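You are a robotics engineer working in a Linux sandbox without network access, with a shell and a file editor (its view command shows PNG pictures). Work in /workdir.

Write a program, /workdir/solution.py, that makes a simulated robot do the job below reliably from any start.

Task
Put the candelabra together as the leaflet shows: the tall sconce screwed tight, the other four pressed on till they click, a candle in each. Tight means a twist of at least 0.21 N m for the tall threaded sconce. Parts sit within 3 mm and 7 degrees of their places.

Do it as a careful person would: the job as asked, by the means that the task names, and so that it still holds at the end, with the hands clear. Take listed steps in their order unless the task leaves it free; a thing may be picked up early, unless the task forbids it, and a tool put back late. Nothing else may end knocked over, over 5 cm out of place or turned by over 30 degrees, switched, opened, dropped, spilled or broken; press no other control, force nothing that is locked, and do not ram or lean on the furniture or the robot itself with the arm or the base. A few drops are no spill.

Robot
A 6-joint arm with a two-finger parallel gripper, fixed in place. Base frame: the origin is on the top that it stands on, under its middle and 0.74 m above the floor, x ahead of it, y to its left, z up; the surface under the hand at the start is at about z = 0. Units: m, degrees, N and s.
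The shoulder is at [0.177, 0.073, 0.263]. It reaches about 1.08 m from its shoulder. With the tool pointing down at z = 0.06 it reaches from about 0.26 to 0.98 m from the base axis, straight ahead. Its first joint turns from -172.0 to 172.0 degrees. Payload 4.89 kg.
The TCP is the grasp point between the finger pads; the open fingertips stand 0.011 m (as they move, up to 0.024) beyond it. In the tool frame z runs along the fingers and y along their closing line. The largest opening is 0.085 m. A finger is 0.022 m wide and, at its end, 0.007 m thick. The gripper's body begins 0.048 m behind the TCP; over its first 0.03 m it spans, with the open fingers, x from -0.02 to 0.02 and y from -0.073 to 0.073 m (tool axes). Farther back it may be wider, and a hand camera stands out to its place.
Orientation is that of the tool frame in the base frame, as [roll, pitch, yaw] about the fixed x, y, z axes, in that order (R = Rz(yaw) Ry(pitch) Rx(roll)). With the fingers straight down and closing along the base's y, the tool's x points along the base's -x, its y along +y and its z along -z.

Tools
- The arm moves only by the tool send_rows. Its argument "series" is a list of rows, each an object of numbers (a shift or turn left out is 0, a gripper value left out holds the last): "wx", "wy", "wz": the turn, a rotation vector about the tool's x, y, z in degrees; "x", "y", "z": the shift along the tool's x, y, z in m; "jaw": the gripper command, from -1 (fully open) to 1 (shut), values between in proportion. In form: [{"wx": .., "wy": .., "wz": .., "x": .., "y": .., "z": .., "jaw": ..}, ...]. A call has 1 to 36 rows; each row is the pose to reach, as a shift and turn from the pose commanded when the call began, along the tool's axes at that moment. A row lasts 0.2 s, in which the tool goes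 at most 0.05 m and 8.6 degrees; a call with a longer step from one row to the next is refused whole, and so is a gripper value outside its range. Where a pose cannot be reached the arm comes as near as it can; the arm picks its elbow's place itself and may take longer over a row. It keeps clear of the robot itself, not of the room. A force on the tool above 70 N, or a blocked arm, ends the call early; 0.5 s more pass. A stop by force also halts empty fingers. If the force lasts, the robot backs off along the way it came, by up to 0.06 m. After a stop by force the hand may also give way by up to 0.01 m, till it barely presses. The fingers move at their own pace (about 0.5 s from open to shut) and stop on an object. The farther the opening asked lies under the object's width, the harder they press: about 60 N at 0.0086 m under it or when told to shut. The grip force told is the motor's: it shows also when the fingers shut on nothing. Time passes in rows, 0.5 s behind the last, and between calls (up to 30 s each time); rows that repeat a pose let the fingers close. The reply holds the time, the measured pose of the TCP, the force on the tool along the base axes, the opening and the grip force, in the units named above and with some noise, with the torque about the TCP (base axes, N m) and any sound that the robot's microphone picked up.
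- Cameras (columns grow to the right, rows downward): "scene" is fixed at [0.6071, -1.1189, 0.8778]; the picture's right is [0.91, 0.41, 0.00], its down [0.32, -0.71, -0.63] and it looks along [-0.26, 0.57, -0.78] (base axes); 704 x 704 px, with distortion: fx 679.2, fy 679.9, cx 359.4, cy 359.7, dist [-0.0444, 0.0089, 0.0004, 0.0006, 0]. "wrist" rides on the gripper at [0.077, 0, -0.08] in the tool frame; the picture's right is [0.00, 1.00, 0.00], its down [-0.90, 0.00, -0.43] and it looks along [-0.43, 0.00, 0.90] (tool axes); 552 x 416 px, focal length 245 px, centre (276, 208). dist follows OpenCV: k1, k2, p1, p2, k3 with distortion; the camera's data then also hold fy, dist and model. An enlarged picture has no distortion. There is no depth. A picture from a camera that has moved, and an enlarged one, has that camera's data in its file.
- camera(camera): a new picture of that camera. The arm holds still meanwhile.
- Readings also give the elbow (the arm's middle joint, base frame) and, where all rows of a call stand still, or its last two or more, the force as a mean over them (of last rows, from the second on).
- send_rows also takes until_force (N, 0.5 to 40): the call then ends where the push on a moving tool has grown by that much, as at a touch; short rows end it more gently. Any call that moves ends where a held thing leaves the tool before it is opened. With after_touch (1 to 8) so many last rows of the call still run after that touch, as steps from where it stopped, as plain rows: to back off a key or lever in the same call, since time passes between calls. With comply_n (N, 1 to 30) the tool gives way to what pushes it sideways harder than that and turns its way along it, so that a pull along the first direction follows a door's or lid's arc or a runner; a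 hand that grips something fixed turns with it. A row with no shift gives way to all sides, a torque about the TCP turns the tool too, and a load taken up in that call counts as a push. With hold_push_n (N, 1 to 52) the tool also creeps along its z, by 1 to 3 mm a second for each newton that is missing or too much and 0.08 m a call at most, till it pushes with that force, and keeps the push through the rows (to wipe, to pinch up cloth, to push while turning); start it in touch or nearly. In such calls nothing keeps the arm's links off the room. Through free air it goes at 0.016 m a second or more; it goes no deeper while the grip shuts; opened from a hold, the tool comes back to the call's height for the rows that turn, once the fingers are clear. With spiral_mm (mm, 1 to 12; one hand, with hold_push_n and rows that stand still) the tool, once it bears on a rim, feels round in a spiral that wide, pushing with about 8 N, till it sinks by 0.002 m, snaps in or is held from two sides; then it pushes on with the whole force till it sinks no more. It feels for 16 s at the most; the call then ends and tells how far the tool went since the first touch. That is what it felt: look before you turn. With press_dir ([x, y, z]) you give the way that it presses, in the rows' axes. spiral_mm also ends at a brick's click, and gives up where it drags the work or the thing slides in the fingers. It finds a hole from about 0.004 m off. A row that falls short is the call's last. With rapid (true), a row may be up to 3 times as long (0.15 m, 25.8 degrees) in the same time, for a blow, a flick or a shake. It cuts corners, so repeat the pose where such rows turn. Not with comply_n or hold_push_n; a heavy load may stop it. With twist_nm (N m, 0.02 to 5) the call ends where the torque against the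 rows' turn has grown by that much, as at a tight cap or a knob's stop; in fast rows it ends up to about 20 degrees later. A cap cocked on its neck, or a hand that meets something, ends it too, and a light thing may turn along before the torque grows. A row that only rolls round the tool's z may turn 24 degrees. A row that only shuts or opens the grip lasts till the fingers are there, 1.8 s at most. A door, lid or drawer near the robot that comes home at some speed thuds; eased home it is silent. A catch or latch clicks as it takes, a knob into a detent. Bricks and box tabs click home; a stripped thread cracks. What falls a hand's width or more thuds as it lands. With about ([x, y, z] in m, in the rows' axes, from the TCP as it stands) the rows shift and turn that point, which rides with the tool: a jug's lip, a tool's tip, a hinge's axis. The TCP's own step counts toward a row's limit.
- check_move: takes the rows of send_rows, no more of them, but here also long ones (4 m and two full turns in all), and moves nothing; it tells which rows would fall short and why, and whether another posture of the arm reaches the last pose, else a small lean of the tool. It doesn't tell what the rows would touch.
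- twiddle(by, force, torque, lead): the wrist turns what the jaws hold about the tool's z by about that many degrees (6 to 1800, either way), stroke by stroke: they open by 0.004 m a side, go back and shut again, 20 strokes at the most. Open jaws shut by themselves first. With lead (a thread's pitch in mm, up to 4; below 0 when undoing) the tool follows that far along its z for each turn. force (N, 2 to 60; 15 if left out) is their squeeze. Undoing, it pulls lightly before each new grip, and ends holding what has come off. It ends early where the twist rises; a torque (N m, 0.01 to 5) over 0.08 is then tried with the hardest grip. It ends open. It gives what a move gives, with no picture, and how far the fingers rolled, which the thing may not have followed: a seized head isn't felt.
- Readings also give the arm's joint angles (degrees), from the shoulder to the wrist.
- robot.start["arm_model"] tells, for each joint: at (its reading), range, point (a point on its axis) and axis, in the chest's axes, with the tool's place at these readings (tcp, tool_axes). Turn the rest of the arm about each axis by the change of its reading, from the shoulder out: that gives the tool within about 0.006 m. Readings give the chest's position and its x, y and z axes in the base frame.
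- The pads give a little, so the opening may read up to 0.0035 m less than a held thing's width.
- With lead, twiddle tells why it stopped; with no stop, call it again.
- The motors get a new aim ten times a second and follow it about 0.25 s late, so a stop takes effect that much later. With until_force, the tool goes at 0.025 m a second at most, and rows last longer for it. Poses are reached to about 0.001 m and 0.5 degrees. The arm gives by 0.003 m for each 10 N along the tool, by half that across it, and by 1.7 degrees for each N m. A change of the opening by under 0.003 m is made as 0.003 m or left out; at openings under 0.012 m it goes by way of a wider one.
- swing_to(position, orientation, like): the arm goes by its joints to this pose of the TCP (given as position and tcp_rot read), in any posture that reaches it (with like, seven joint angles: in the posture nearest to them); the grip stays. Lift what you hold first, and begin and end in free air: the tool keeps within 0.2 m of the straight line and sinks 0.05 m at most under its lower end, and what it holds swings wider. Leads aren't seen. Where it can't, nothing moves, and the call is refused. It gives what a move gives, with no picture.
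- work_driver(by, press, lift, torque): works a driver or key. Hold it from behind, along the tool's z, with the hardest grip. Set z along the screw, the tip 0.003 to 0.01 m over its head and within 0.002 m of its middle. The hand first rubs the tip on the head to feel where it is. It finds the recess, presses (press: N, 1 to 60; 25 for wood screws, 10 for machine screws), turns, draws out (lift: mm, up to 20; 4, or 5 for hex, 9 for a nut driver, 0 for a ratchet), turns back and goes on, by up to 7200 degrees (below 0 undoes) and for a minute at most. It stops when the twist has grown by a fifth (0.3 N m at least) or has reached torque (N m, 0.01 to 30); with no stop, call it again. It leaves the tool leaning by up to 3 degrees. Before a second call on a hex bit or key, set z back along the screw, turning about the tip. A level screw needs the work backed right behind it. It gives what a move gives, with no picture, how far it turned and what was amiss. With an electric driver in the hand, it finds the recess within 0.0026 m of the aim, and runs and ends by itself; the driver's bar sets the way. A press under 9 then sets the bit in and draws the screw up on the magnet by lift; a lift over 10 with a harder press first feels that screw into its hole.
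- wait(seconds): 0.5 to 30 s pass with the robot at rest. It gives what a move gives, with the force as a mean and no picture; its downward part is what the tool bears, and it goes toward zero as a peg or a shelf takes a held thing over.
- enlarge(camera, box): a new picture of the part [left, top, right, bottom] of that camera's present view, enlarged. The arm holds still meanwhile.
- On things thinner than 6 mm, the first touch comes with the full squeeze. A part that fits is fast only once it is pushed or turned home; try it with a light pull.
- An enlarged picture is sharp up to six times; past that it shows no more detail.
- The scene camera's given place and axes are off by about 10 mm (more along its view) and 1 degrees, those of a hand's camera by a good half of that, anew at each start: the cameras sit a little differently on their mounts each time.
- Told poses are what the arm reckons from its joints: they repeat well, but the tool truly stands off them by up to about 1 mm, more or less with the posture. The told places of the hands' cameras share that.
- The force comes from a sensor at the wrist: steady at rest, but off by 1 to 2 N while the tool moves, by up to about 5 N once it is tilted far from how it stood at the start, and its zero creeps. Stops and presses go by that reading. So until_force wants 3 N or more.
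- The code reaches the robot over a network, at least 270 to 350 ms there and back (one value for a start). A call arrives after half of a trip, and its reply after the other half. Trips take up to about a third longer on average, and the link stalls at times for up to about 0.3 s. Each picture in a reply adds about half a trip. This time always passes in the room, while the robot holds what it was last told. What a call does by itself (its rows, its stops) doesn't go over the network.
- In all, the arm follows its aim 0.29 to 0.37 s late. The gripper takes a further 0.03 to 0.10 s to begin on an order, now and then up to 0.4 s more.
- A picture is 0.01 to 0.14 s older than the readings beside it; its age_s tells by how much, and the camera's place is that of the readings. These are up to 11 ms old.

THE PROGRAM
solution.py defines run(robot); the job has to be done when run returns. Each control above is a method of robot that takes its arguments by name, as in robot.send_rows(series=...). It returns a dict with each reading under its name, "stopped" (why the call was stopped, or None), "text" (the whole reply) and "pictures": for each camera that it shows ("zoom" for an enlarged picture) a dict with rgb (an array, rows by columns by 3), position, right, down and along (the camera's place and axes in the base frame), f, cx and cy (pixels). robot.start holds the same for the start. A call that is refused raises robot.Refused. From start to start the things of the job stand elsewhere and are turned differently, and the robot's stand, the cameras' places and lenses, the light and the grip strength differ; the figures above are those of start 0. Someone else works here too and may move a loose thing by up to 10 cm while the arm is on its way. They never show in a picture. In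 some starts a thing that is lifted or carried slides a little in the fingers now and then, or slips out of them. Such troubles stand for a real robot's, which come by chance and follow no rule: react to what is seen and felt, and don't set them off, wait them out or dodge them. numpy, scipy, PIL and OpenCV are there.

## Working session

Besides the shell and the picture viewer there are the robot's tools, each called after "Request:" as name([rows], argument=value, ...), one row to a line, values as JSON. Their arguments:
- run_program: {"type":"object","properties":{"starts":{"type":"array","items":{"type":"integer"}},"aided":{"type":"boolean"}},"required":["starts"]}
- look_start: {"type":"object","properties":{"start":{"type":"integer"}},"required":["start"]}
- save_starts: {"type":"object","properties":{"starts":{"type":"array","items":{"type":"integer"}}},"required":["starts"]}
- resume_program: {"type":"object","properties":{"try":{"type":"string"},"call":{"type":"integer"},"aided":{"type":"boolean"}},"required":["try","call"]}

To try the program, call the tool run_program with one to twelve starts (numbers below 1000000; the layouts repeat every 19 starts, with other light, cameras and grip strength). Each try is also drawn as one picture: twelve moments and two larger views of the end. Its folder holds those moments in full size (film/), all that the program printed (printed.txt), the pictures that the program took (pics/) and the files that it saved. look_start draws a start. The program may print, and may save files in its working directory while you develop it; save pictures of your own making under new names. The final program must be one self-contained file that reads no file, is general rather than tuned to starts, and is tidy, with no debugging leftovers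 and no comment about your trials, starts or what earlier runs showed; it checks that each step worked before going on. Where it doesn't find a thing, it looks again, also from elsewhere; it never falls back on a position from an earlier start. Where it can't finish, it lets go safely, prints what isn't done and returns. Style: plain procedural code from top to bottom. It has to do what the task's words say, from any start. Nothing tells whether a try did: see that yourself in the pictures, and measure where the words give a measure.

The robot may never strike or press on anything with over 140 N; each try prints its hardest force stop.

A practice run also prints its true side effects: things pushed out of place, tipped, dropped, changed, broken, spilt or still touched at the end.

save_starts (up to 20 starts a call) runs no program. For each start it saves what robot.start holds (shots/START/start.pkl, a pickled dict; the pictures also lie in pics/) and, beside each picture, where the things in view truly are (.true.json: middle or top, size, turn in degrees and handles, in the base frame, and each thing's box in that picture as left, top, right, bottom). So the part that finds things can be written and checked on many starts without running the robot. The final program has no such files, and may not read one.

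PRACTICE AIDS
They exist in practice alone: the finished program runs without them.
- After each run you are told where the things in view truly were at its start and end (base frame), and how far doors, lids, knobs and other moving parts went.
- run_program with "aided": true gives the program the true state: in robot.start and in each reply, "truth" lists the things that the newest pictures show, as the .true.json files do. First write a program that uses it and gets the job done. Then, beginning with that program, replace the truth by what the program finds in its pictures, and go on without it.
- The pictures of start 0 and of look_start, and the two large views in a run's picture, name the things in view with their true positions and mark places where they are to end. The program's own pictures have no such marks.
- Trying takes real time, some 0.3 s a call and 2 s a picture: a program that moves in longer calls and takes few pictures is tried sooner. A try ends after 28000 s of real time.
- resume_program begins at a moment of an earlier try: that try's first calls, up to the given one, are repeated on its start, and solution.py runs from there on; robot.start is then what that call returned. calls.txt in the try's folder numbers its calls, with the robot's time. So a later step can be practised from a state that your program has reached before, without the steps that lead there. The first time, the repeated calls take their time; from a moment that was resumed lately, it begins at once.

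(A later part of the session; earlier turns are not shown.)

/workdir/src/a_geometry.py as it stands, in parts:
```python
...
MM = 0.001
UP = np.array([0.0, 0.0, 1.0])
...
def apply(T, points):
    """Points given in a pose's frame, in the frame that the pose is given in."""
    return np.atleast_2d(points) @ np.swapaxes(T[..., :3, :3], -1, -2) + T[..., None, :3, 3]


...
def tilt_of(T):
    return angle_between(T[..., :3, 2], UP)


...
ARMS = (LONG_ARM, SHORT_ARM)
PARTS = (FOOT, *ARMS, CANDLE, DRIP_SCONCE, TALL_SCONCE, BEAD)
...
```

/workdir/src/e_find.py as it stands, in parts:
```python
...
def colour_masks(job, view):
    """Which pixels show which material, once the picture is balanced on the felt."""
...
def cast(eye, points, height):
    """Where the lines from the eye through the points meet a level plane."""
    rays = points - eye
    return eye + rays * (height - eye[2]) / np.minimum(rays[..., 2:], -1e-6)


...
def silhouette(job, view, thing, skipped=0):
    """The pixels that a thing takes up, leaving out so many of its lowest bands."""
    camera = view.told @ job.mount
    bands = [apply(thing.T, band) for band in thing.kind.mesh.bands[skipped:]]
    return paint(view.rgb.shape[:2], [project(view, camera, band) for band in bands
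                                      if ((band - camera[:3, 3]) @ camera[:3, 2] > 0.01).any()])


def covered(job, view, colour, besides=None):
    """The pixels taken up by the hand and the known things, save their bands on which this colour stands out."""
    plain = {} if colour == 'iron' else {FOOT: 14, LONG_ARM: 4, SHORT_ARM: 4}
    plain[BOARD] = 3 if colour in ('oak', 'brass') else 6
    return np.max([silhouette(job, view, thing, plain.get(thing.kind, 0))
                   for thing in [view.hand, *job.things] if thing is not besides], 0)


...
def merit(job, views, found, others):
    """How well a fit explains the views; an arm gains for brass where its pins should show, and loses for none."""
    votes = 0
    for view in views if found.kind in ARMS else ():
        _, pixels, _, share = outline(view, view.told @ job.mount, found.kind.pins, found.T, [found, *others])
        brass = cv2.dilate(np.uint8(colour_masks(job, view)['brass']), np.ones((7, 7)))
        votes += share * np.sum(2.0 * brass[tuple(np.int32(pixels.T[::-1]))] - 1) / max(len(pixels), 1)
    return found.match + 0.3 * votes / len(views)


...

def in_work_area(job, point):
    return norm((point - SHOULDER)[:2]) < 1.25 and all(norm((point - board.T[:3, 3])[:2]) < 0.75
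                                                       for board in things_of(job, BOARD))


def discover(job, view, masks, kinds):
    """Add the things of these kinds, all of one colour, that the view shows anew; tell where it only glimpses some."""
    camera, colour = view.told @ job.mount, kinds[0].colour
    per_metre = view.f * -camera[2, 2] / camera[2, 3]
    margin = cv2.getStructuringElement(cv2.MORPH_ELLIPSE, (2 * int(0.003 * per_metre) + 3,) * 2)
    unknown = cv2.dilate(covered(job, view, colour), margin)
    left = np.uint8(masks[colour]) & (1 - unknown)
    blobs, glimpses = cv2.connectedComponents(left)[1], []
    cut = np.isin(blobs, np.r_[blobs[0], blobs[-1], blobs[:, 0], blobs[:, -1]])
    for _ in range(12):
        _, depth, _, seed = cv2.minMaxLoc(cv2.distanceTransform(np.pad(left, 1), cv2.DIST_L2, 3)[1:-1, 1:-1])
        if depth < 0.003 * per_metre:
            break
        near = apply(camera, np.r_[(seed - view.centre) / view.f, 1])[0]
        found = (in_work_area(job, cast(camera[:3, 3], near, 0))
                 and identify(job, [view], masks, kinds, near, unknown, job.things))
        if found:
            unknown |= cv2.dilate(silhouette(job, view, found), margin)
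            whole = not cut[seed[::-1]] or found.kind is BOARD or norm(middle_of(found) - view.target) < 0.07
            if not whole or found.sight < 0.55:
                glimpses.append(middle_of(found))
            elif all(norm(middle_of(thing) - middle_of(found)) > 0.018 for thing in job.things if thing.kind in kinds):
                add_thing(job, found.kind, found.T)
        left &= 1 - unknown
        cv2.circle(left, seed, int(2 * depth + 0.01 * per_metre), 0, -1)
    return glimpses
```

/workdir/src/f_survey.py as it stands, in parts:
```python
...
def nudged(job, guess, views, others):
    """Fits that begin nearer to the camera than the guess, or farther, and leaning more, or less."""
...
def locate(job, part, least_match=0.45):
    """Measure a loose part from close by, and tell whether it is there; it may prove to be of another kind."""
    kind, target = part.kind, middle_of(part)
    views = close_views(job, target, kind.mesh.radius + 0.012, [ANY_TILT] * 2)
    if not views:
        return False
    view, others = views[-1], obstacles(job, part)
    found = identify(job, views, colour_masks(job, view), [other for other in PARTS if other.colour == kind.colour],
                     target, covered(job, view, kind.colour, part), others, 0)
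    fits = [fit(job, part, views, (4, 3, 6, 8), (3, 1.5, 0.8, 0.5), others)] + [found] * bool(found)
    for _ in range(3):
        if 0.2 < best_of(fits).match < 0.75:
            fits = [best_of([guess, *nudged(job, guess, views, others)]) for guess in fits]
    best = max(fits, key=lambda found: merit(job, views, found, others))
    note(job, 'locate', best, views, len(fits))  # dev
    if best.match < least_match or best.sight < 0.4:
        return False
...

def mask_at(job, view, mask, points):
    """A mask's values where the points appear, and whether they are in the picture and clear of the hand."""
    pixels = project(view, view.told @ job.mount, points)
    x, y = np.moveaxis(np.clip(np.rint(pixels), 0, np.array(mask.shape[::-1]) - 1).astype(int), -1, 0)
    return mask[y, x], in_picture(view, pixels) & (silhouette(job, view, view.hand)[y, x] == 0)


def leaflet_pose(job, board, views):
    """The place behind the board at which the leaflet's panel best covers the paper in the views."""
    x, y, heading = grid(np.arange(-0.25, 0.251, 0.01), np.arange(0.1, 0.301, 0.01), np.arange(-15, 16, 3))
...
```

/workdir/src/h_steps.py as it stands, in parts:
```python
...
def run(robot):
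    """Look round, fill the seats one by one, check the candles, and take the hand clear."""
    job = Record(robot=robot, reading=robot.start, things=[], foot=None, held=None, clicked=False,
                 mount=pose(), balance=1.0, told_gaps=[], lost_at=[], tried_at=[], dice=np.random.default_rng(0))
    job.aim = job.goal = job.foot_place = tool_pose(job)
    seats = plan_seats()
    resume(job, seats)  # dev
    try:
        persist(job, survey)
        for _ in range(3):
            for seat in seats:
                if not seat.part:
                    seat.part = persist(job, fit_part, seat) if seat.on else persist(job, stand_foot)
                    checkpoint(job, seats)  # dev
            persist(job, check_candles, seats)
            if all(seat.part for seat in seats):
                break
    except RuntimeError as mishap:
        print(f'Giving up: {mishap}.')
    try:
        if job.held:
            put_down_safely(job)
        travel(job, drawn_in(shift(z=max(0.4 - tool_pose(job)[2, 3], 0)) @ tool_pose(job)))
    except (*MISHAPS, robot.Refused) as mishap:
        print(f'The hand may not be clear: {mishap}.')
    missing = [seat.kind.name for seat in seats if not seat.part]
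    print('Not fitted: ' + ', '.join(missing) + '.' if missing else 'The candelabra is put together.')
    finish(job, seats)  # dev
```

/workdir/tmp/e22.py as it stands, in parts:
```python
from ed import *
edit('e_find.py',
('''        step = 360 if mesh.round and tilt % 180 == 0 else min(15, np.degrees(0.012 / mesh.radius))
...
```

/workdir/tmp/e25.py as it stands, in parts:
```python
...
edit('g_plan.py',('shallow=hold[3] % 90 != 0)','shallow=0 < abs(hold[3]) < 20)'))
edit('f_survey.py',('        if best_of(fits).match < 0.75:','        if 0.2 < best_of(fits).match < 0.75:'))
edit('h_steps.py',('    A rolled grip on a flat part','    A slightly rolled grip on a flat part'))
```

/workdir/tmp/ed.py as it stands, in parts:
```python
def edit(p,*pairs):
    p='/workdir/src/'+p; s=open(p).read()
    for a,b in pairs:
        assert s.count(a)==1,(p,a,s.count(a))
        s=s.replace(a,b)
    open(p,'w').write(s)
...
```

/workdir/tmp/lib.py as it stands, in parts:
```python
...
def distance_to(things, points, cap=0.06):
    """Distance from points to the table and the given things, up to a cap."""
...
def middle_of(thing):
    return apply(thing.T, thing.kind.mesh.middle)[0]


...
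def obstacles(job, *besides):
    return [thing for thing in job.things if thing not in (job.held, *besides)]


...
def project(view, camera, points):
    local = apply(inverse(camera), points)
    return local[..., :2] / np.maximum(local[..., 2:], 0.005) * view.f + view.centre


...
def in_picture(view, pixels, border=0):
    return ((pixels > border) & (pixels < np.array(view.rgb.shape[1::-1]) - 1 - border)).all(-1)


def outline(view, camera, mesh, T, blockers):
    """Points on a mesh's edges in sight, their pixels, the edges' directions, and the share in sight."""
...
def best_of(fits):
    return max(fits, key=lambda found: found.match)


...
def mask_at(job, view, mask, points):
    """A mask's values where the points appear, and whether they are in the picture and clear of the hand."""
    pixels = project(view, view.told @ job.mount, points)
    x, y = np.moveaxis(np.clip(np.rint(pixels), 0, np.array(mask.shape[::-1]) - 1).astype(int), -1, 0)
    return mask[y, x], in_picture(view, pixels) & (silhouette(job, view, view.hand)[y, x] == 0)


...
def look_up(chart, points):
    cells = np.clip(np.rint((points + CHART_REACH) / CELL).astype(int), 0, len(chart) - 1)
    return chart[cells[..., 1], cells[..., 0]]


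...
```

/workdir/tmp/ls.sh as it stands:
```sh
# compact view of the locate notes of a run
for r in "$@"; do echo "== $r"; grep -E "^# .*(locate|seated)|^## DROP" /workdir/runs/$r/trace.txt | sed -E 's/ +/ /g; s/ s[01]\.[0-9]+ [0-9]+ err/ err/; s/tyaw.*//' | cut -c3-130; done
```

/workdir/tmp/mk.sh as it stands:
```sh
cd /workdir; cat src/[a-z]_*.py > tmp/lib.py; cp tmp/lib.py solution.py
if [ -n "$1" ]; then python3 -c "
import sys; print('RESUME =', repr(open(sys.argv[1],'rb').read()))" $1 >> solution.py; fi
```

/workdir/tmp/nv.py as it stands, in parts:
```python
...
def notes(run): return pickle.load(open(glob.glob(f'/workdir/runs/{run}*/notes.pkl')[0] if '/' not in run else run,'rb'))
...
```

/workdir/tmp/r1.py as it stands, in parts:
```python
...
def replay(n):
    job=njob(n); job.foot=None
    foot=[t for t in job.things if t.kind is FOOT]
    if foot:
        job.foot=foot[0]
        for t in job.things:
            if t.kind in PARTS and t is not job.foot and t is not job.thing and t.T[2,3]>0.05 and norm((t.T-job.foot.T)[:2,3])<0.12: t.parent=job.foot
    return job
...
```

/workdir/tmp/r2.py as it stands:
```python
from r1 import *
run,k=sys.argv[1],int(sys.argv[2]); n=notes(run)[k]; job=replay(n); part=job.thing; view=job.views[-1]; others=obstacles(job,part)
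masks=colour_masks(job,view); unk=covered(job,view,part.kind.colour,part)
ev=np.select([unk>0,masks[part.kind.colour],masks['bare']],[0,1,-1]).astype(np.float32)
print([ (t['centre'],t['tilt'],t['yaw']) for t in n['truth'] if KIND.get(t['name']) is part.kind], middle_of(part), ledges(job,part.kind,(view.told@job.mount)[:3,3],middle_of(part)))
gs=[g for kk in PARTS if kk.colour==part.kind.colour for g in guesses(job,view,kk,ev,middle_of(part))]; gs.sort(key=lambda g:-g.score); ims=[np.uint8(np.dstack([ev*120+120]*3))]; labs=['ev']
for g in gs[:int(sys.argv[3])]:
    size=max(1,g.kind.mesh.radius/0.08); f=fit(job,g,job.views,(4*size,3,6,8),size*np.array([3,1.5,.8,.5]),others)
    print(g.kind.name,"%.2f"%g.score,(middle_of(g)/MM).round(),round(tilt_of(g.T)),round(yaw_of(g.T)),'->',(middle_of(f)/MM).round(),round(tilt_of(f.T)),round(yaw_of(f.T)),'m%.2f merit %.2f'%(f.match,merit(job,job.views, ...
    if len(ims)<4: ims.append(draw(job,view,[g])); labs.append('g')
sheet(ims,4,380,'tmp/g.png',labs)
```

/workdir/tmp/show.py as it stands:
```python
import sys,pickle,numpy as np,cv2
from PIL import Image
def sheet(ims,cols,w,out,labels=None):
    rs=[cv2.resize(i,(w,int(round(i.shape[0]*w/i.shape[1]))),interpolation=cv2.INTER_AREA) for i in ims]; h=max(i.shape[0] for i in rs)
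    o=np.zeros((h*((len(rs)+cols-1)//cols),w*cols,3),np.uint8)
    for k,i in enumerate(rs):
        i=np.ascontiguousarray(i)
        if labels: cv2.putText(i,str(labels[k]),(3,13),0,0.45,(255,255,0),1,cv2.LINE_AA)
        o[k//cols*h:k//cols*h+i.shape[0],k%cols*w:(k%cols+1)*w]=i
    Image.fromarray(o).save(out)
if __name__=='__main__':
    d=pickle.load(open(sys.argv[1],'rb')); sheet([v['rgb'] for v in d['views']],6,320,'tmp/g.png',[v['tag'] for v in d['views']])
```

```bash
cd /workdir && cat src/b_arm.py
```

```text
# ---------------------------------------------------------------- the arm and the hand

SHOULDER = np.array([0.06, 0.0, 0.263])
UPPER_ARM, FOREARM, ARM_OFFSET, WRIST_LINK, HAND_LENGTH = 0.425, 0.3922, 0.1333, 0.1, 0.242
JOINT_LOW = np.radians([-166, -90, 3, -60, 22, -170])
JOINT_HIGH = np.radians([166, 108, 157, 265, 158, 170])
SPARE_LOW, SPARE_HIGH = np.radians([[2, 2, 12, 2, 2, 3], [2, 2, 2, 2, 2, 3]])
JOINT_WEIGHTS = np.array([1, 1, 1, 0.6, 0.6, 0.3])
LINK_RADII = np.repeat([0.068, 0.073, 0.06, 0.047], [6, 10, 11, 4])
OPEN = 0.085
CAMERA = shift(0.077, 0, -0.0795) @ turn('y', -25.48) @ turn('z', 90)


def joints_for(T):
    """The six joint angles for tool poses, elbow up; not a number where a pose is out of reach."""
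    along, across = T[..., :3, 2], T[..., :3, 0]
    wrist = T[..., :3, 3] - HAND_LENGTH * along - SHOULDER
    with np.errstate(invalid='ignore', divide='ignore'):
        pan = np.arctan2(wrist[..., 1], wrist[..., 0]) - np.arcsin(ARM_OFFSET / norm(wrist[..., :2]))
        ahead = np.stack([np.cos(pan), np.sin(pan), 0 * pan], -1)
        side = np.cross(UP, ahead)
        link = np.cross(side, along)
        link /= norm(link)[..., None]
        end = wrist + WRIST_LINK * link
        x, z = dot(end, ahead), end[..., 2]
        elbow = np.arccos((x * x + z * z - UPPER_ARM ** 2 - FOREARM ** 2) / (2 * UPPER_ARM * FOREARM))
        lift = np.arctan2(x, z) - np.arctan2(FOREARM * np.sin(elbow), UPPER_ARM + FOREARM * np.cos(elbow))
        pitch = lift + elbow - np.arctan2(link[..., 2], -dot(link, ahead))
        roll = np.arctan2(dot(np.cross(link, across), along), dot(link, across))
        return np.stack([pan, lift, elbow, pitch, np.arccos(dot(side, along)), roll], -1)


def in_reach(q, spare=1.0):
    return ((q > JOINT_LOW + spare * SPARE_LOW) & (q < JOINT_HIGH - spare * SPARE_HIGH)).all(-1)


def arm_frames(q):
    """Frames at the shoulder, the elbow, the two wrist joints and the TCP."""
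    q = np.degrees(np.moveaxis(q, -1, 0))
    shoulder = pose(SHOULDER) @ turn('z', q[0]) @ turn('y', q[1])
    elbow = shoulder @ shift(z=UPPER_ARM) @ turn('y', q[2])
    first = elbow @ shift(z=FOREARM) @ turn('y', -q[3])
    second = first @ shift(WRIST_LINK, ARM_OFFSET) @ turn('x', 90 - q[4])
    return shoulder, elbow, first, second, second @ turn('z', -q[5]) @ turn('y', 180) @ shift(z=HAND_LENGTH)


def link_points(q):
    """Points along the middles of the upper arm, the forearm and the wrist."""
    shoulder, elbow, first, second, _ = arm_frames(q)
    return np.concatenate([
        apply(shoulder, np.linspace([0, 0.138, 0.2], [0, 0.138, UPPER_ARM], 6)),
        apply(elbow, np.linspace([0, 0.007, 0], [0, 0.007, FOREARM], 10)),
        apply(first, np.linspace([0, -0.01, 0], [0, ARM_OFFSET, 0], 6)),
        apply(second, np.linspace([-WRIST_LINK - 0.008, 0, 0], [0, 0, 0], 5)),
        apply(second, np.linspace([0, 0, 0.02], [0, 0, -0.07], 4))], -2)


def fingertip(width):
    """How far the fingertips stand beyond the TCP."""
    return MM * np.interp(width / MM, [12, 25, 40, 60, 85], [25.1, 25.0, 23.6, 19.8, 11.5])


def finger_solids(width):
    """The pad, the back and the knuckle of each finger at this opening, in the tool frame."""
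    y, tip = width / MM / 2, fingertip(width) / MM
    return [solid for s in (1, -1) for solid in (box(11, 3.7, tip - 37.5, tip, 0, s * (y + 3.7)),
                                                 box(11, 3.3, tip - 45, tip - 7, 0, s * (y + 10.7)),
                                                 box(19, 15, tip - 62, tip - 37, 0, s * (y + 15)))]


BODY_SOLIDS = [box(20, 72, -95, -48), rod(42, -170, -82), box(16, 17, -122, -83, -40), box(16, 17, -116, -80, 81)]
BODY_POINTS = np.concatenate([solid_points(solid, 16 * MM) for solid in BODY_SOLIDS])


def hand_points(width):
    """Points on the hand in the tool frame, and the gap that each should keep beyond the least."""
    fingers = np.concatenate([solid_points(solid, spacing * MM)
                              for solid, spacing in zip(finger_solids(width), (6, 8, 12) * 2)])
    points = np.concatenate([fingers, BODY_POINTS])
    return points, np.interp(fingertip(width) - points[:, 2], [0.03, 0.07], [0, 0.005])


def distance_to(things, points, cap=0.06):
    """Distance from points to the table and the given things, up to a cap."""
    gap = np.minimum(points[..., 2], cap)
    flat, least = points.reshape(-1, 3), gap.reshape(-1)
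    for thing in things:
        local = (flat - thing.T[:3, 3]) @ thing.T[:3, :3]
        solids = np.array(thing.kind.solids)
        low, high = (solids[:, :3] - solids[:, 3:6]).min(0) - cap, (solids[:, :3] + solids[:, 3:6]).max(0) + cap
        near = np.flatnonzero(((local > low) & (local < high)).all(1))
        for solid in solids if len(near) else ():
            least[near] = np.minimum(least[near], solid_distance(solid, local[near]))
    return gap


def load_points(kind):
    return np.concatenate([solid_points(solid, 14 * MM) for solid in kind.solids])


def clearance(things, poses, width, load=None):
    """For each tool pose the least gap from hand, arm and load (points in the tool frame) to the things."""
    q = joints_for(poses)
    good = in_reach(q, 0)
    gap = np.full(len(poses), -1.0)
    if good.any():
        points, extra = hand_points(width)
        if load is not None:
            points, extra = np.concatenate([points, load]), np.r_[extra, np.zeros(len(load))]
        links = link_points(q[good])
        to_own_arm = norm(apply(poses[good], BODY_POINTS[::5])[:, :, None] - links[:, None, :16]).min((1, 2))
        gap[good] = np.min([(distance_to(things, apply(poses[good], points)) - extra).min(1),
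                            (distance_to(things, links, 0.12) - LINK_RADII).min(1), np.sign(to_own_arm - 0.062)], 0)
    return gap


# ---------------------------------------------------------------- the model of what is where

def add_thing(job, kind, T):
    job.things.append(Record(kind=kind, T=T, parent=None))
    return job.things[-1]


def middle_of(thing):
    return apply(thing.T, thing.kind.mesh.middle)[0]


def things_of(job, kind):
    return [thing for thing in job.things if thing.kind is kind]


def obstacles(job, *besides):
    return [thing for thing in job.things if thing not in (job.held, *besides)]


def loose_parts(job):
    return [thing for thing in obstacles(job, job.foot) if thing.kind in PARTS and not thing.parent]


def forget(job, thing):
    """Drop a thing from the model and note where to look for it."""
    job.things.remove(thing)
    job.lost_at.append(middle_of(thing) * [1, 1, 0])


def set_pose(job, thing, T):
    """Give a thing a new pose; what sits on it goes along."""
    for child in job.things:
        if child.parent is thing:
            set_pose(job, child, T @ inverse(thing.T) @ child.T)
    thing.T = T


# ---------------------------------------------------------------- moving

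def tool_pose(job):
    return pose(job.reading['position'], Rotation.from_euler('xyz', job.reading['tcp_rot'], degrees=True).as_rotvec())


def held_points(job):
    return apply(job.grasp, load_points(job.held.kind)) if job.held else None


def take_reading(job, reading):
    """Keep the newest reading, and notice when a held part has left the fingers.

    The arm stands within half a step of its resolution from the commanded pose, which is reckoned
    along and held that near to the reading.
    """
    job.reading = reading
    tool = tool_pose(job)
    aim = tool if reading['stopped'] else job.aim
    job.aim = (pose(np.clip((aim - tool)[:3, 3], -0.6 * MM, 0.6 * MM)) @ tool
               @ pose(rotvec=np.clip(rotvec_of(inverse(tool) @ aim), -0.005, 0.005)))
    job.clicked |= any(sound in str(reading.get('heard')) for sound in ('snap', 'click'))
    if job.held:
        job.held.T = tool @ job.grasp
        if reading['width'] < 4 * MM:
            lost, job.held = job.held, None
            if lost is not job.foot:
                forget(job, lost)
            raise RuntimeError(f'the {lost.kind.name} slipped out of the fingers')
        if abs(reading['width'] - job.held_width) > 5 * MM:
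            job.held_width = reading['width']
            raise RuntimeError(f'the {job.held.kind.name} shifted in the fingers')
    return reading


def send(job, poses, **options):
    """Send tool poses as the rows of one call."""
    steps = inverse(job.aim) @ poses
    rows = [dict(zip(('x', 'y', 'z', 'wx', 'wy', 'wz'), values))
            for values in np.c_[steps[:, :3, 3], np.degrees(rotvec_of(steps))].round(6).tolist()]
    job.aim = poses[-1]
    return take_reading(job, job.robot.send_rows(series=rows, **options))


def bear_down(job, rows, **options):
    """Let the tool creep straight down, as the options say, for so many still rows."""
    return send(job, np.array([job.aim] * rows), press_dir=(-job.aim[2, :3]).tolist(), **options)


def set_fingers(job, width):
    take_reading(job, job.robot.send_rows(series=[{'jaw': float(np.clip(1 - 2 * width / OPEN, -1, 1))}]))


def straight_leg(start, end, count=200):
    """The poses along a straight line, turning evenly."""
    share = np.linspace(0, 1, count)[:, None]
    return pose(share * (end - start)[:3, 3]) @ start @ pose(rotvec=share * rotvec_of(inverse(start) @ end))


def joint_leg(start, end, count=500):
    """The poses that the tool passes through when each joint turns evenly."""
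    return arm_frames(np.linspace(joints_for(start), joints_for(end), count))[-1]


def leg_rows(leg, step):
    """How many rows of at most this step (and a matching turn) it takes to reach each pose of a leg."""
    moves = inverse(leg[:-1]) @ leg[1:]
    return np.r_[0, np.cumsum(np.maximum(norm(moves[:, :3, 3]) / step, np.degrees(norm(rotvec_of(moves))) / 7))]


def follow(job, leg, step=0.04):
    """Go along a leg, starting and stopping softly; tell whether the arm reached its end."""
    rows = leg_rows(leg, step)
    calls = int(np.ceil(rows[-1] / 24 + 1e-9))
    for call in range(calls):
        count = int(np.ceil(rows[-1] / calls)) + 2
        pace = np.minimum(np.minimum(np.arange(count), np.arange(count)[::-1]) + 1, 3)
        at = (call + np.cumsum(pace) / pace.sum()) * rows[-1] / calls
        poses = leg[np.minimum(np.searchsorted(rows, at - 1e-9), len(leg) - 1)]
        if send(job, poses)['stopped']:
            raise RuntimeError(f"a move was stopped ({job.reading['stopped']})")
        if norm((tool_pose(job) - poses[-1])[:3, 3]) > 0.012:
            return False
    return True


def settle_at(job, goal):
    """Go straight to a pose nearby and correct until the tool stands there."""
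    for _ in range(3):
        if leg_rows(np.array([job.aim, goal]), 0.02)[-1] > 0.015 and not follow(job, straight_leg(job.aim, goal), 0.02):
            raise RuntimeError('a pose is out of reach')


def feel_to(job, goal, force):
    """Go slowly and straight towards a pose; tell whether a touch ended the move."""
    count = int(np.clip(np.ceil(leg_rows(np.array([job.aim, goal]), 4.5 * MM)[-1]), 1, 36))
    return bool(send(job, straight_leg(job.aim, goal, count + 1)[1:], until_force=force)['stopped'])


def drawn_in(T):
    """The pose, brought towards the shoulder as far as it takes to be in reach."""
    inward = np.r_[(SHOULDER - T[:3, 3])[:2], 0]
    options = pose(np.outer(np.arange(0, 0.3, 0.02), inward / norm(inward))) @ T
    return options[np.argmax(in_reach(joints_for(options), 0.5))]


def leg_is_clear(things, leg, width, load, straight):
    """A straight leg may stay as tight as its ends are; any other must soon leave them for free air."""
    rows = leg_rows(leg, 0.012)
    at = np.linspace(0, rows[-1], int(rows[-1]) + 2)
    poses = leg[np.searchsorted(rows, at - 1e-9)]
    gap = clearance(things, poses, width, load)
    if straight:
        need = min(gap[0], 0.012)
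    else:
        need = np.minimum(np.minimum(gap[0] + 3 * MM * at, gap[-1] + 3 * MM * at[::-1]), 0.02)
    return (gap > np.maximum(need - 1 * MM, -0.1)).all() and np.abs(np.diff(joints_for(poses), axis=0)).max() < 1


def effort(job, q, weight):
    """A cost for postures: for being far from the present one, and for being near one that led to a mishap."""
    cost = weight * np.abs(q - joints_for(tool_pose(job))) @ JOINT_WEIGHTS
    for shunned in job.shunned:
        cost += 3 * np.fmax(0, 1 - np.abs(np.sin(q - joints_for(shunned))) @ JOINT_WEIGHTS / 0.7)
    return cost


def find_route(job, start, goal, width, load):
    """Legs from start to goal: straight out, across by the joints as low as is clear, straight in."""
    things = obstacles(job)
    low = min(start[2, 3], goal[2, 3])
    detours = [[(0, 0, max(height - T[2, 3], 0), 0) for T in (start, goal)] for height in low + np.arange(0, 0.4, 0.04)]
    detours += list(job.dice.uniform([-0.12, -0.12, 0, 0], [0.12, 0.12, 0.25, 1], (60, 2, 4)))
    for detour in detours:
        first, last = (drawn_in(pose(way[:3]) @ T @ pose(rotvec=way[3] * np.cross(T[2, :3], UP)))
                       for way, T in zip(detour, (start, goal)))
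        if not in_reach(joints_for(np.array([first, last])), 0).all():
            continue
        legs = [straight_leg(start, first), joint_leg(first, last), straight_leg(goal, last)]
        if all(leg_is_clear(things, legs[k], width, load, k != 1) for k in (0, 2, 1)):
            return [leg for leg in (legs[0], legs[1], legs[2][::-1]) if leg_rows(leg, 0.04)[-1] > 0.01]
    return None


def travel(job, goal):
    """Take the tool to a pose by a clear route; tell whether it got there."""
    job.goal = goal
    legs = find_route(job, job.aim, goal, job.reading['width'], held_points(job))
    step = 0.02 if job.held and job.held.kind is FOOT else 0.04
    return legs is not None and all(follow(job, leg, step) for leg in legs)


def go_to(job, goal):
    if not travel(job, goal) and not travel(job, goal):
        raise RuntimeError('there is no clear route')
    settle_at(job, goal)
```

```bash
cd /workdir && sh tmp/mk.sh && python3 tmp/nv.py 052_start82 3 460 3 8 16 && cp tmp/g.png tmp/g1.png; python3 tmp/nv.py 052_start82 3 460 43 50 38; sh tmp/ls.sh 052_start82 | tail -n +41 | awk '$11>"m0.6"' | head -20
```

```text
56 [623] 2797s locate long arm at [105.4 33.3 16.8] tilt 125.1 yaw 1.7 m0.72 err [-518.6 470.3 8.8] ttilt 145 
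57 [631] 2852s locate long arm at [20.7 74.8 12.2] tilt 133.4 yaw 1.4 m0.71 err [-603.3 511.8 4.2] ttilt 145 
58 [638] 2904s locate long arm at [14.4 -1.5 -6.5] tilt 152.8 yaw 3.9 m0.48 err [-609.6 435.5 -14.5] ttilt 145 
59 [645] 2947s locate long arm at [-27. 106.7 5.8] tilt 147.9 yaw 180.0 m0.42 err [-651. 543.7 -2.2] ttilt 145 
60 [651] 2979s locate long arm at [18.7 77.5 8.5] tilt 145.1 yaw -0.7 m0.53 err [-605.3 514.5 0.5] ttilt 145 
65 [693] 3139s locate long arm at [42.7 99.8 3.6] tilt 162.1 yaw -0.0 m0.50 err [-581.3 536.8 -4.4] ttilt 145 
68 [724] 3254s locate long arm at [27.2 49.1 6.3] tilt 138.6 yaw 0.5 m0.92 err [-596.8 486.1 -1.7] ttilt 145 
69 [730] 3290s locate long arm at [17.6 86. -0.2] tilt 150.9 yaw 0.2 m0.74 err [-606.4 523. -8.2] ttilt 145 
72 [739] 3334s locate short arm at [148.6 118.6 3.5] tilt 160.9 yaw -177.9 m0.48 err [-71.4 433.6 -14.5] ttilt 0 
```

View /workdir/tmp/g1.png

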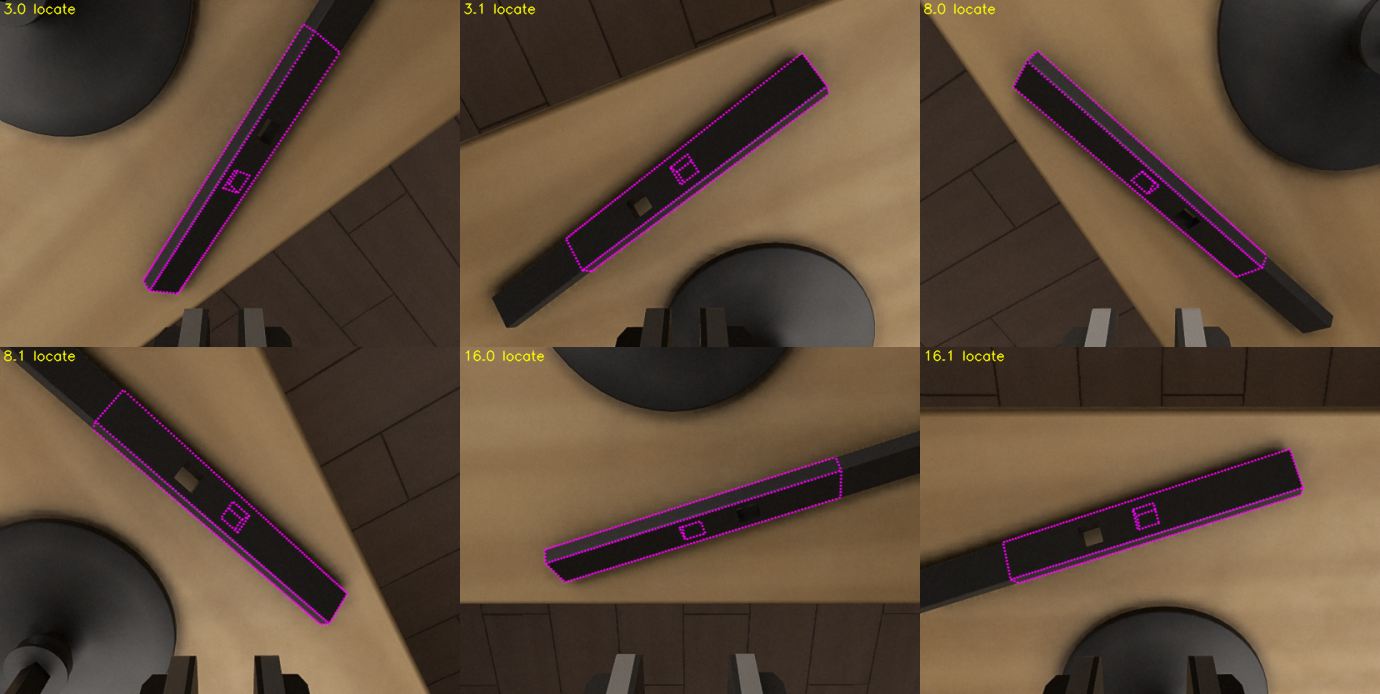

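View /workdir/tmp/g.png

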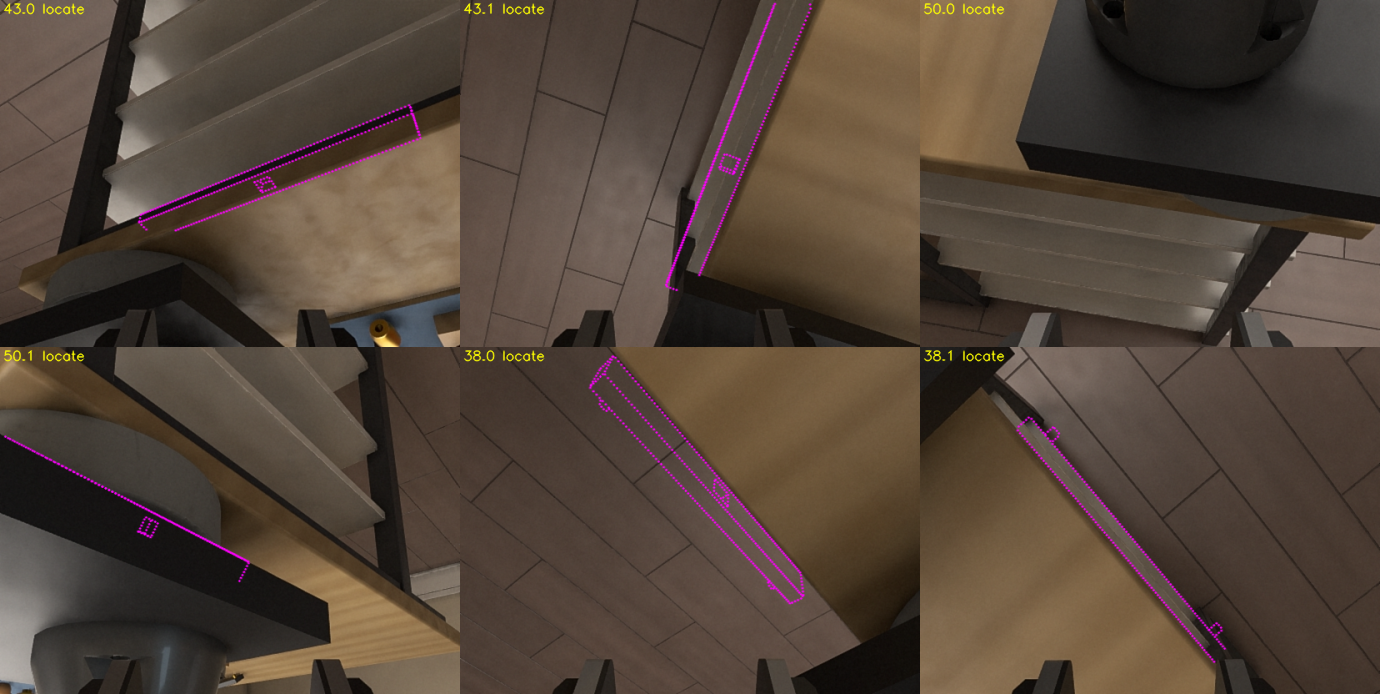

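```bash
cd /workdir && cat tmp/dev.py | head -60; for k in 3 8 16; do PYTHONPATH=tmp python3 tmp/r2.py 052_start82 $k 8; done
```

```text
import sys,time,pickle,glob,json; sys.path.insert(0,'/workdir/tmp')
from lib import *
from show import sheet
np.set_printoptions(suppress=True,precision=2,linewidth=220)
KIND={'iron candelabra foot':FOOT,'long cross arm':LONG_ARM,'short cross arm':SHORT_ARM,'short red candle':CANDLE,'oak spacer bead':BEAD,'drip sconce':DRIP_SCONCE,'tall threaded sconce':TALL_SCONCE,'blue felt board':BOARD,'candelabra leaflet':LEAFLET}
def as_view(v):
    return Record(tag=v['tag'],c=v.get('c'),rgb=v['rgb'],told=v['told'],hand=Record(kind=hand_kind(v['width']),T=v['tool']),f=v['f'],centre=v['centre'],smooth=cv2.GaussianBlur(v['rgb'].astype(np.float32),(0,0),0.9))
def load(s):
    f=sorted(glob.glob(f'/workdir/runs/0[12][019]_start{s}/data.pkl'))[-1]; d=pickle.load(open(f,'rb'))
    views=[as_view(v) for v in d['views']]
    ts=[]
    for grp in (d['truth'],d['tw'],d['tsc']):
        for t in (grp['things'] if isinstance(grp,dict) else grp):
            if not any(u['name']==t['name'] and norm(np.subtract(u['centre'],t['centre']))<0.005 for u in ts): ts.append(t)
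    things=[Record(kind=STAND,T=pose())]
    for t in ts:
        k=KIND[t['name']]; R=turn('z',t['yaw'])
        if k is TALL_SCONCE: R=R@turn('y',90)
        T=pose(t['centre'])@R@pose(-k.mesh.middle)
        if k is CANDLE: T[2,3]=0.013
        if k is BOARD: T[2,3]=0
        things.append(Record(kind=k,T=T,truth=t))
    if not any(t.kind is BOARD for t in things): things.append(Record(kind=BOARD,T=d['B'],truth=None))
    L={9:(0.013,-0.56,90),11:(-0.081,-0.49,92),14:(0.017,-0.489,88),13:(-0.005,-0.434,87),5:(-0.085,-0.483,92),6:(0.037,-0.507,95),15:(0.425,0.399,47)}
    if not any(t.kind is LEAFLET for t in things):
        if s in L: things.append(Record(kind=LEAFLET,T=shift(*L[s][:2])@turn('z',L[s][2]),truth=None))
        else: pass
    for t in things: t.parent=None
    return Record(things=things,mount=pose(),balance=1.0,held=None,foot=None,lost_at=[],tried_at=[],shunned=[],dice=np.random.default_rng(0),views=views,scene=d['scene'])
def draw(job,view,things,scale=1,mount=None,blockers=None):
    im=cv2.resize(view.rgb,None,fx=scale,fy=scale,interpolation=cv2.INTER_CUBIC)
    for t in things:
        _,uv,_,_=outline(view,view.told@(job.mount if mount is None else mount),t.kind.mesh,t.T,[o for o in things if o is not t] if blockers is None else blockers)
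        for u in (uv+0.5)*scale-0.5: cv2.circle(im,(int(u[0]*16),int(u[1]*16)),12,(0,255,0),-1,cv2.LINE_AA,4)
    return im
def first(job,kind): return [t for t in job.things if t.kind is kind][0]
def yaw_of(T): return np.degrees(np.arctan2(T[1,0],T[0,0]))

def loadcal(s):
    job=load(s); job.mount,first(job,FOOT).T=pickle.load(open('/workdir/tmp/mounts.pkl','rb'))[s]; first(job,TALL_SCONCE).T=pickle.load(open('/workdir/tmp/tall.pkl','rb'))[s]; return job
COL={'felt':(60,90,200),'iron':(255,0,255),'paper':(0,255,255),'brass':(255,255,0),'wax':(255,0,0),'oak':(255,128,0),'bare':(150,150,150)}
def maskim(job,v):
    im=np.zeros_like(v.rgb)
    for k,m in colour_masks(job,v).items():
        if k in COL: im[m]=COL[k]
    return im
def bal(job,s): job.balance=FELT/np.median(pickle.load(open('/workdir/tmp/cols.pkl','rb'))[s,'felt'],0)Traceback (most recent call last):
  File "/workdir/tmp/r2.py", line 1, in <module>
    from r1 import *
  File "/workdir/tmp/r1.py", line 2, in <module>
    from nv import *
  File "/workdir/tmp/nv.py", line 1, in <module>
    from dev import *
  File "/workdir/tmp/dev.py", line 2, in <module>
    from lib import *
  File "/workdir/tmp/lib.py", line 9, in <module>
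    import cv2
ModuleNotFoundError: No module named 'cv2'
Traceback (most recent call last):
  File "/workdir/tmp/r2.py", line 1, in <module>
    from r1 import *
  File "/workdir/tmp/r1.py", line 2, in <module>
    from nv import *
  File "/workdir/tmp/nv.py", line 1, in <module>
    from dev import *
  File "/workdir/tmp/dev.py", line 2, in <module>
    from lib import *
  File "/workdir/tmp/lib.py", line 9, in <module>
    import cv2
ModuleNotFoundError: No module named 'cv2'
Traceback (most recent call last):
  File "/workdir/tmp/r2.py", line 1, in <module>
    from r1 import *
  File "/workdir/tmp/r1.py", line 2, in <module>
    from nv import *
  File "/workdir/tmp/nv.py", line 1, in <module>
    from dev import *
  File "/workdir/tmp/dev.py", line 2, in <module>
    from lib import *
  File "/workdir/tmp/lib.py", line 9, in <module>
    import cv2
ModuleNotFoundError: No module named 'cv2'
```

```bash
cd /workdir && for k in 3 8 16; do python3 tmp/r2.py 052_start82 $k 8; done
```

```text
[([0.22, -0.315, 0.018], 0, 90.0)] [ 0.63 -0.47  0.01] [np.float64(0.01)]
short arm 0.80 [ 637. -466.    9.] 145 108 -> [ 638. -468.   -2.] 167 108 m0.68 merit 0.68
short arm 0.77 [ 639. -465.   19.] 145 108 -> [ 640. -466.    8.] 152 107 m0.34 merit 0.34
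short arm 0.76 [ 635. -467.    9.] 0 108 -> [ 637. -470.    5.] 11 108 m0.59 merit 0.29
short arm 0.74 [ 637. -467.    9.] 180 108 -> [ 637. -468.    7.] 160 108 m0.45 merit 0.45
short arm 0.73 [ 638. -467.   19.] 0 108 -> [ 641. -466.   21.] 3 108 m0.47 merit 0.17
long arm 0.73 [ 623. -435.    9.] 0 106 -> [ 626. -437.    6.] 8 108 m0.62 merit 0.41
long arm 0.72 [ 626. -432.    9.] 145 106 -> [ 629. -436.    3.] 166 107 m0.61 merit 0.61
short arm 0.70 [ 622. -411.   19.] 180 108 -> [ 623. -412.   16.] 168 108 m0.37 merit 0.37
[([0.22, -0.315, 0.018], 0, 90.0)] [ 0.63 -0.47  0.01] [np.float64(0.01)]
short arm 0.80 [ 635. -462.    9.] 145 108 -> [ 637. -465.    1.] 166 108 m0.60 merit 0.60
short arm 0.77 [ 637. -458.   19.] 145 108 -> [ 637. -460.   12.] 153 109 m0.30 merit 0.30
short arm 0.76 [ 635. -470.    9.] 0 108 -> [ 637. -470.    7.] 11 108 m0.55 merit 0.25
short arm 0.73 [ 635. -464.    9.] 180 108 -> [ 638. -468.    1.] 168 108 m0.62 merit 0.62
short arm 0.72 [ 637. -465.   19.] 0 108 -> [ 639. -468.   16.] 18 108 m0.43 merit 0.13
short arm 0.71 [ 637. -460.   19.] 180 108 -> [ 638. -461.   13.] 173 110 m0.30 merit 0.30
long arm 0.67 [ 626. -440.    9.] 0 106 -> [ 627. -437.    8.] 12 108 m0.73 merit 0.52
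long arm 0.67 [ 626. -433.    9.] 145 106 -> [ 628. -436.    1.] 166 108 m0.74 merit 0.74
[([0.22, -0.315, 0.018], 0, 90.0)] [ 0.63 -0.47  0.01] [np.float64(0.01)]
short arm 0.81 [ 637. -466.    9.] 145 108 -> [ 639. -467.    9.] 140 108 m0.55 merit 0.55
short arm 0.78 [ 624. -416.   19.] 145 108 -> [ 621. -416.   13.] 156 108 m0.42 merit 0.42
short arm 0.74 [ 635. -468.    9.] 0 108 -> [ 637. -469.    9.] 11 108 m0.49 merit 0.19
long arm 0.73 [ 626. -433.    9.] 145 106 -> [ 628. -435.    2.] 168 108 m0.65 merit 0.65
short arm 0.73 [ 637. -466.    9.] 180 108 -> [ 638. -468.    5.] 175 108 m0.42 merit 0.42
short arm 0.72 [ 620. -413.   19.] 0 108 -> [ 621. -412.   13.] 12 108 m0.31 merit 0.09
long arm 0.72 [ 624. -435.    9.] 0 106 -> [ 627. -436.    9.] 10 108 m0.62 merit 0.43
long arm 0.69 [ 626. -435.    9.] 180 106 -> [ 628. -435.    3.] 171 108 m0.65 merit 0.65
```

```bash
cd /workdir/tmp && cat > e1.py <<'EOF'
from ed import *
edit('e_find.py',
('''    """How well a fit explains the views; an arm gains for brass where its pins should show, and loses for none."""
    votes = 0
    for view in views if found.kind in ARMS else ():
        _, pixels, _, share = outline(view, view.told @ job.mount, found.kind.pins, found.T, [found, *others])
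        brass = cv2.dilate(np.uint8(colour_masks(job, view)['brass']), np.ones((7, 7)))
        votes += share * np.sum(2.0 * brass[tuple(np.int32(pixels.T[::-1]))] - 1) / max(len(pixels), 1)
    return found.match + 0.3 * votes / len(views)
''','''    """How well a fit explains the views.

    An arm gains for brass where its pins should show, and loses for none there and for iron beyond its ends.
    """
    votes = 0
    for view in views if found.kind in ARMS else ():
        camera, masks = view.told @ job.mount, colour_masks(job, view)
        _, pixels, _, share = outline(view, camera, found.kind.pins, found.T, [found, *others])
        brass = cv2.dilate(np.uint8(masks['brass']), np.ones((7, 7)))
        votes += share * np.sum(2.0 * brass[tuple(np.int32(pixels.T[::-1]))] - 1) / max(len(pixels), 1)
        beyond = apply(found.T, MM * np.array([(side * (found.kind.pin + 27), 0, 5) for side in (1, -1)]))
        iron, seen = mask_at(job, view, masks['iron'], beyond)
        votes -= np.sum(iron & seen & (distance_to([thing for thing in others if thing.kind in PARTS], beyond + UP * 0) > 0))
    return found.match + 0.3 * votes / len(views)
'''))
EOF
cat ed.py
```

```text
def edit(p,*pairs):
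    p='/workdir/src/'+p; s=open(p).read()
    for a,b in pairs:
        assert s.count(a)==1,(p,a,s.count(a))
        s=s.replace(a,b)
    open(p,'w').write(s)
def between(p,a,b,new):
    p='/workdir/src/'+p; s=open(p).read(); i=s.index(a); j=s.index(b,i) if b else len(s)
    open(p,'w').write(s[:i]+new+s[j:])
```

```bash
cd /workdir/tmp && cat > e1.py <<'EOF'
from ed import *
edit('e_find.py',
('''    """How well a fit explains the views; an arm gains for brass where its pins should show, and loses for none."""
    votes = 0
    for view in views if found.kind in ARMS else ():
        _, pixels, _, share = outline(view, view.told @ job.mount, found.kind.pins, found.T, [found, *others])
        brass = cv2.dilate(np.uint8(colour_masks(job, view)['brass']), np.ones((7, 7)))
        votes += share * np.sum(2.0 * brass[tuple(np.int32(pixels.T[::-1]))] - 1) / max(len(pixels), 1)
''','''    """How well a fit explains the views.

    An arm gains for brass where its pins should show, and loses for none there and for iron beyond its ends.
    """
    votes = 0
    for view in views if found.kind in ARMS else ():
        masks = colour_masks(job, view)
        _, pixels, _, share = outline(view, view.told @ job.mount, found.kind.pins, found.T, [found, *others])
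        brass = cv2.dilate(np.uint8(masks['brass']), np.ones((7, 7)))
        votes += share * np.sum(2.0 * brass[tuple(np.int32(pixels.T[::-1]))] - 1) / max(len(pixels), 1)
        beyond = apply(found.T, MM * np.array([(side * (found.kind.pin + 30), 0, 5) for side in (1, -1)]))
        iron, seen = mask_at(job, view, masks['iron'] > covered(job, view, 'iron', others), beyond)
        votes -= np.sum(iron & seen)
'''),
('''def covered(job, view, colour, besides=None):
    """The pixels taken up by the hand and the known things, save their bands on which this colour stands out."""''',
'''def mask_at(job, view, mask, points):
    """A mask's values where the points appear, and whether they are in the picture and clear of the hand."""
    pixels = project(view, view.told @ job.mount, points)
    x, y = np.moveaxis(np.clip(np.rint(pixels), 0, np.array(mask.shape[::-1]) - 1).astype(int), -1, 0)
    return mask[y, x], in_picture(view, pixels) & (silhouette(job, view, view.hand)[y, x] == 0)


def covered(job, view, colour, things):
    """The pixels taken up by the hand and the things, save their bands on which this colour stands out."""'''),
('''    return np.max([silhouette(job, view, thing, plain.get(thing.kind, 0))
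                   for thing in [view.hand, *job.things] if thing is not besides], 0)''',
'''    return np.max([silhouette(job, view, thing, plain.get(thing.kind, 0)) for thing in [view.hand, *things]], 0)'''),
('covered(job, view, colour), margin)','covered(job, view, colour, job.things), margin)'),
('''def in_work_area(job, point):
''','''def in_work_area(job, point, colour):
    """Whether to seek a part here; iron does not roll, and is too like the furniture to be sought off the table."""
    if colour == 'iron' and job.table_room is not None:
        return look_up(job.table_room, point) > 0.015
'''),
('in_work_area(job, cast(camera[:3, 3], near, 0))','in_work_area(job, cast(camera[:3, 3], near, 0), colour)'),
)
edit('f_survey.py',
('''def mask_at(job, view, mask, points):
    """A mask's values where the points appear, and whether they are in the picture and clear of the hand."""
    pixels = project(view, view.told @ job.mount, points)
    x, y = np.moveaxis(np.clip(np.rint(pixels), 0, np.array(mask.shape[::-1]) - 1).astype(int), -1, 0)
    return mask[y, x], in_picture(view, pixels) & (silhouette(job, view, view.hand)[y, x] == 0)


''',''),
('covered(job, view, kind.colour, part), others, 0)','covered(job, view, kind.colour, others), others, 0)'),
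('''    for _ in range(3):
        if 0.2 < best_of(fits).match < 0.75:
            fits = [best_of([guess, *nudged(job, guess, views, others)]) for guess in fits]
    best = max(fits, key=lambda found: merit(job, views, found, others))
''','''    for rounds in range(4):
        best = max(fits, key=lambda found: merit(job, views, found, others))
        if rounds < 3 and 0.2 < best.match < 0.75:
            fits = [best_of([guess, *nudged(job, guess, views, others)]) for guess in fits]
'''),
)
edit('h_steps.py',
('''things=[], foot=None, held=None, clicked=False,
''','''things=[], foot=None, held=None, clicked=False, table_room=None,
'''))
EOF
python3 e1.py && cd .. && sh tmp/mk.sh && sed -i 's/covered(job,view,part.kind.colour,part)/covered(job,view,part.kind.colour,others)/' tmp/r2.py && sed -i 's/held=None,foot=None,lost_at/held=None,table_room=None,foot=None,lost_at/' tmp/nv.py tmp/dev.py && cat > tmp/r3.py <<'EOF'
"""replay given locate notes: r3.py run idx..."""
from r1 import *
N=notes(sys.argv[1])
for k in map(int,sys.argv[2:]):
    n=N[k]; job=replay(n)
    lib.close_views=lambda *a,**k: job.views
    out=[]; lib.note=lambda job,tag,found,views,extra='': out.append((tag,found,extra))
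    t0=time.time(); ok=lib.locate(job,job.thing); p=job.thing; b=out[0][1]
    print(k,ok,b.kind.name,(middle_of(b)/MM).round(1),'tilt %.0f m%.2f merit %.2f %.1fs'%(tilt_of(b.T),b.match,lib.merit(job,job.views,b,obstacles(job,p)),time.time()-t0))
EOF
python3 tmp/r3.py 052_start82 1 3 5 8 16 21 24 26 32
```

```text
1 True short arm [ 219.1 -314.6   19.9] tilt 1 m0.82 merit 1.12 5.7s
3 True long arm [ 623.1 -436.9    9.2] tilt 144 m0.84 merit 0.84 12.8s
5 True short arm [ 606.  -416.4   41.1] tilt 81 m0.47 merit 0.25 19.9s
8 True long arm [ 628.1 -436.     1.2] tilt 166 m0.74 merit 0.74 16.4s
16 True long arm [ 628.  -435.1    2.3] tilt 168 m0.65 merit 0.65 16.5s
21 False short arm [ 609.  -407.9   13.8] tilt 87 m0.37 merit 0.20 17.3s
24 True short arm [ 616.2 -402.7   -5.7] tilt 174 m0.60 merit 0.60 14.1s
26 True short arm [ 633.6 -469.4   10. ] tilt 143 m0.73 merit 0.43 18.2s
32 True long arm [ 628.  -435.2    5.1] tilt 170 m0.65 merit 0.65 16.2s
```

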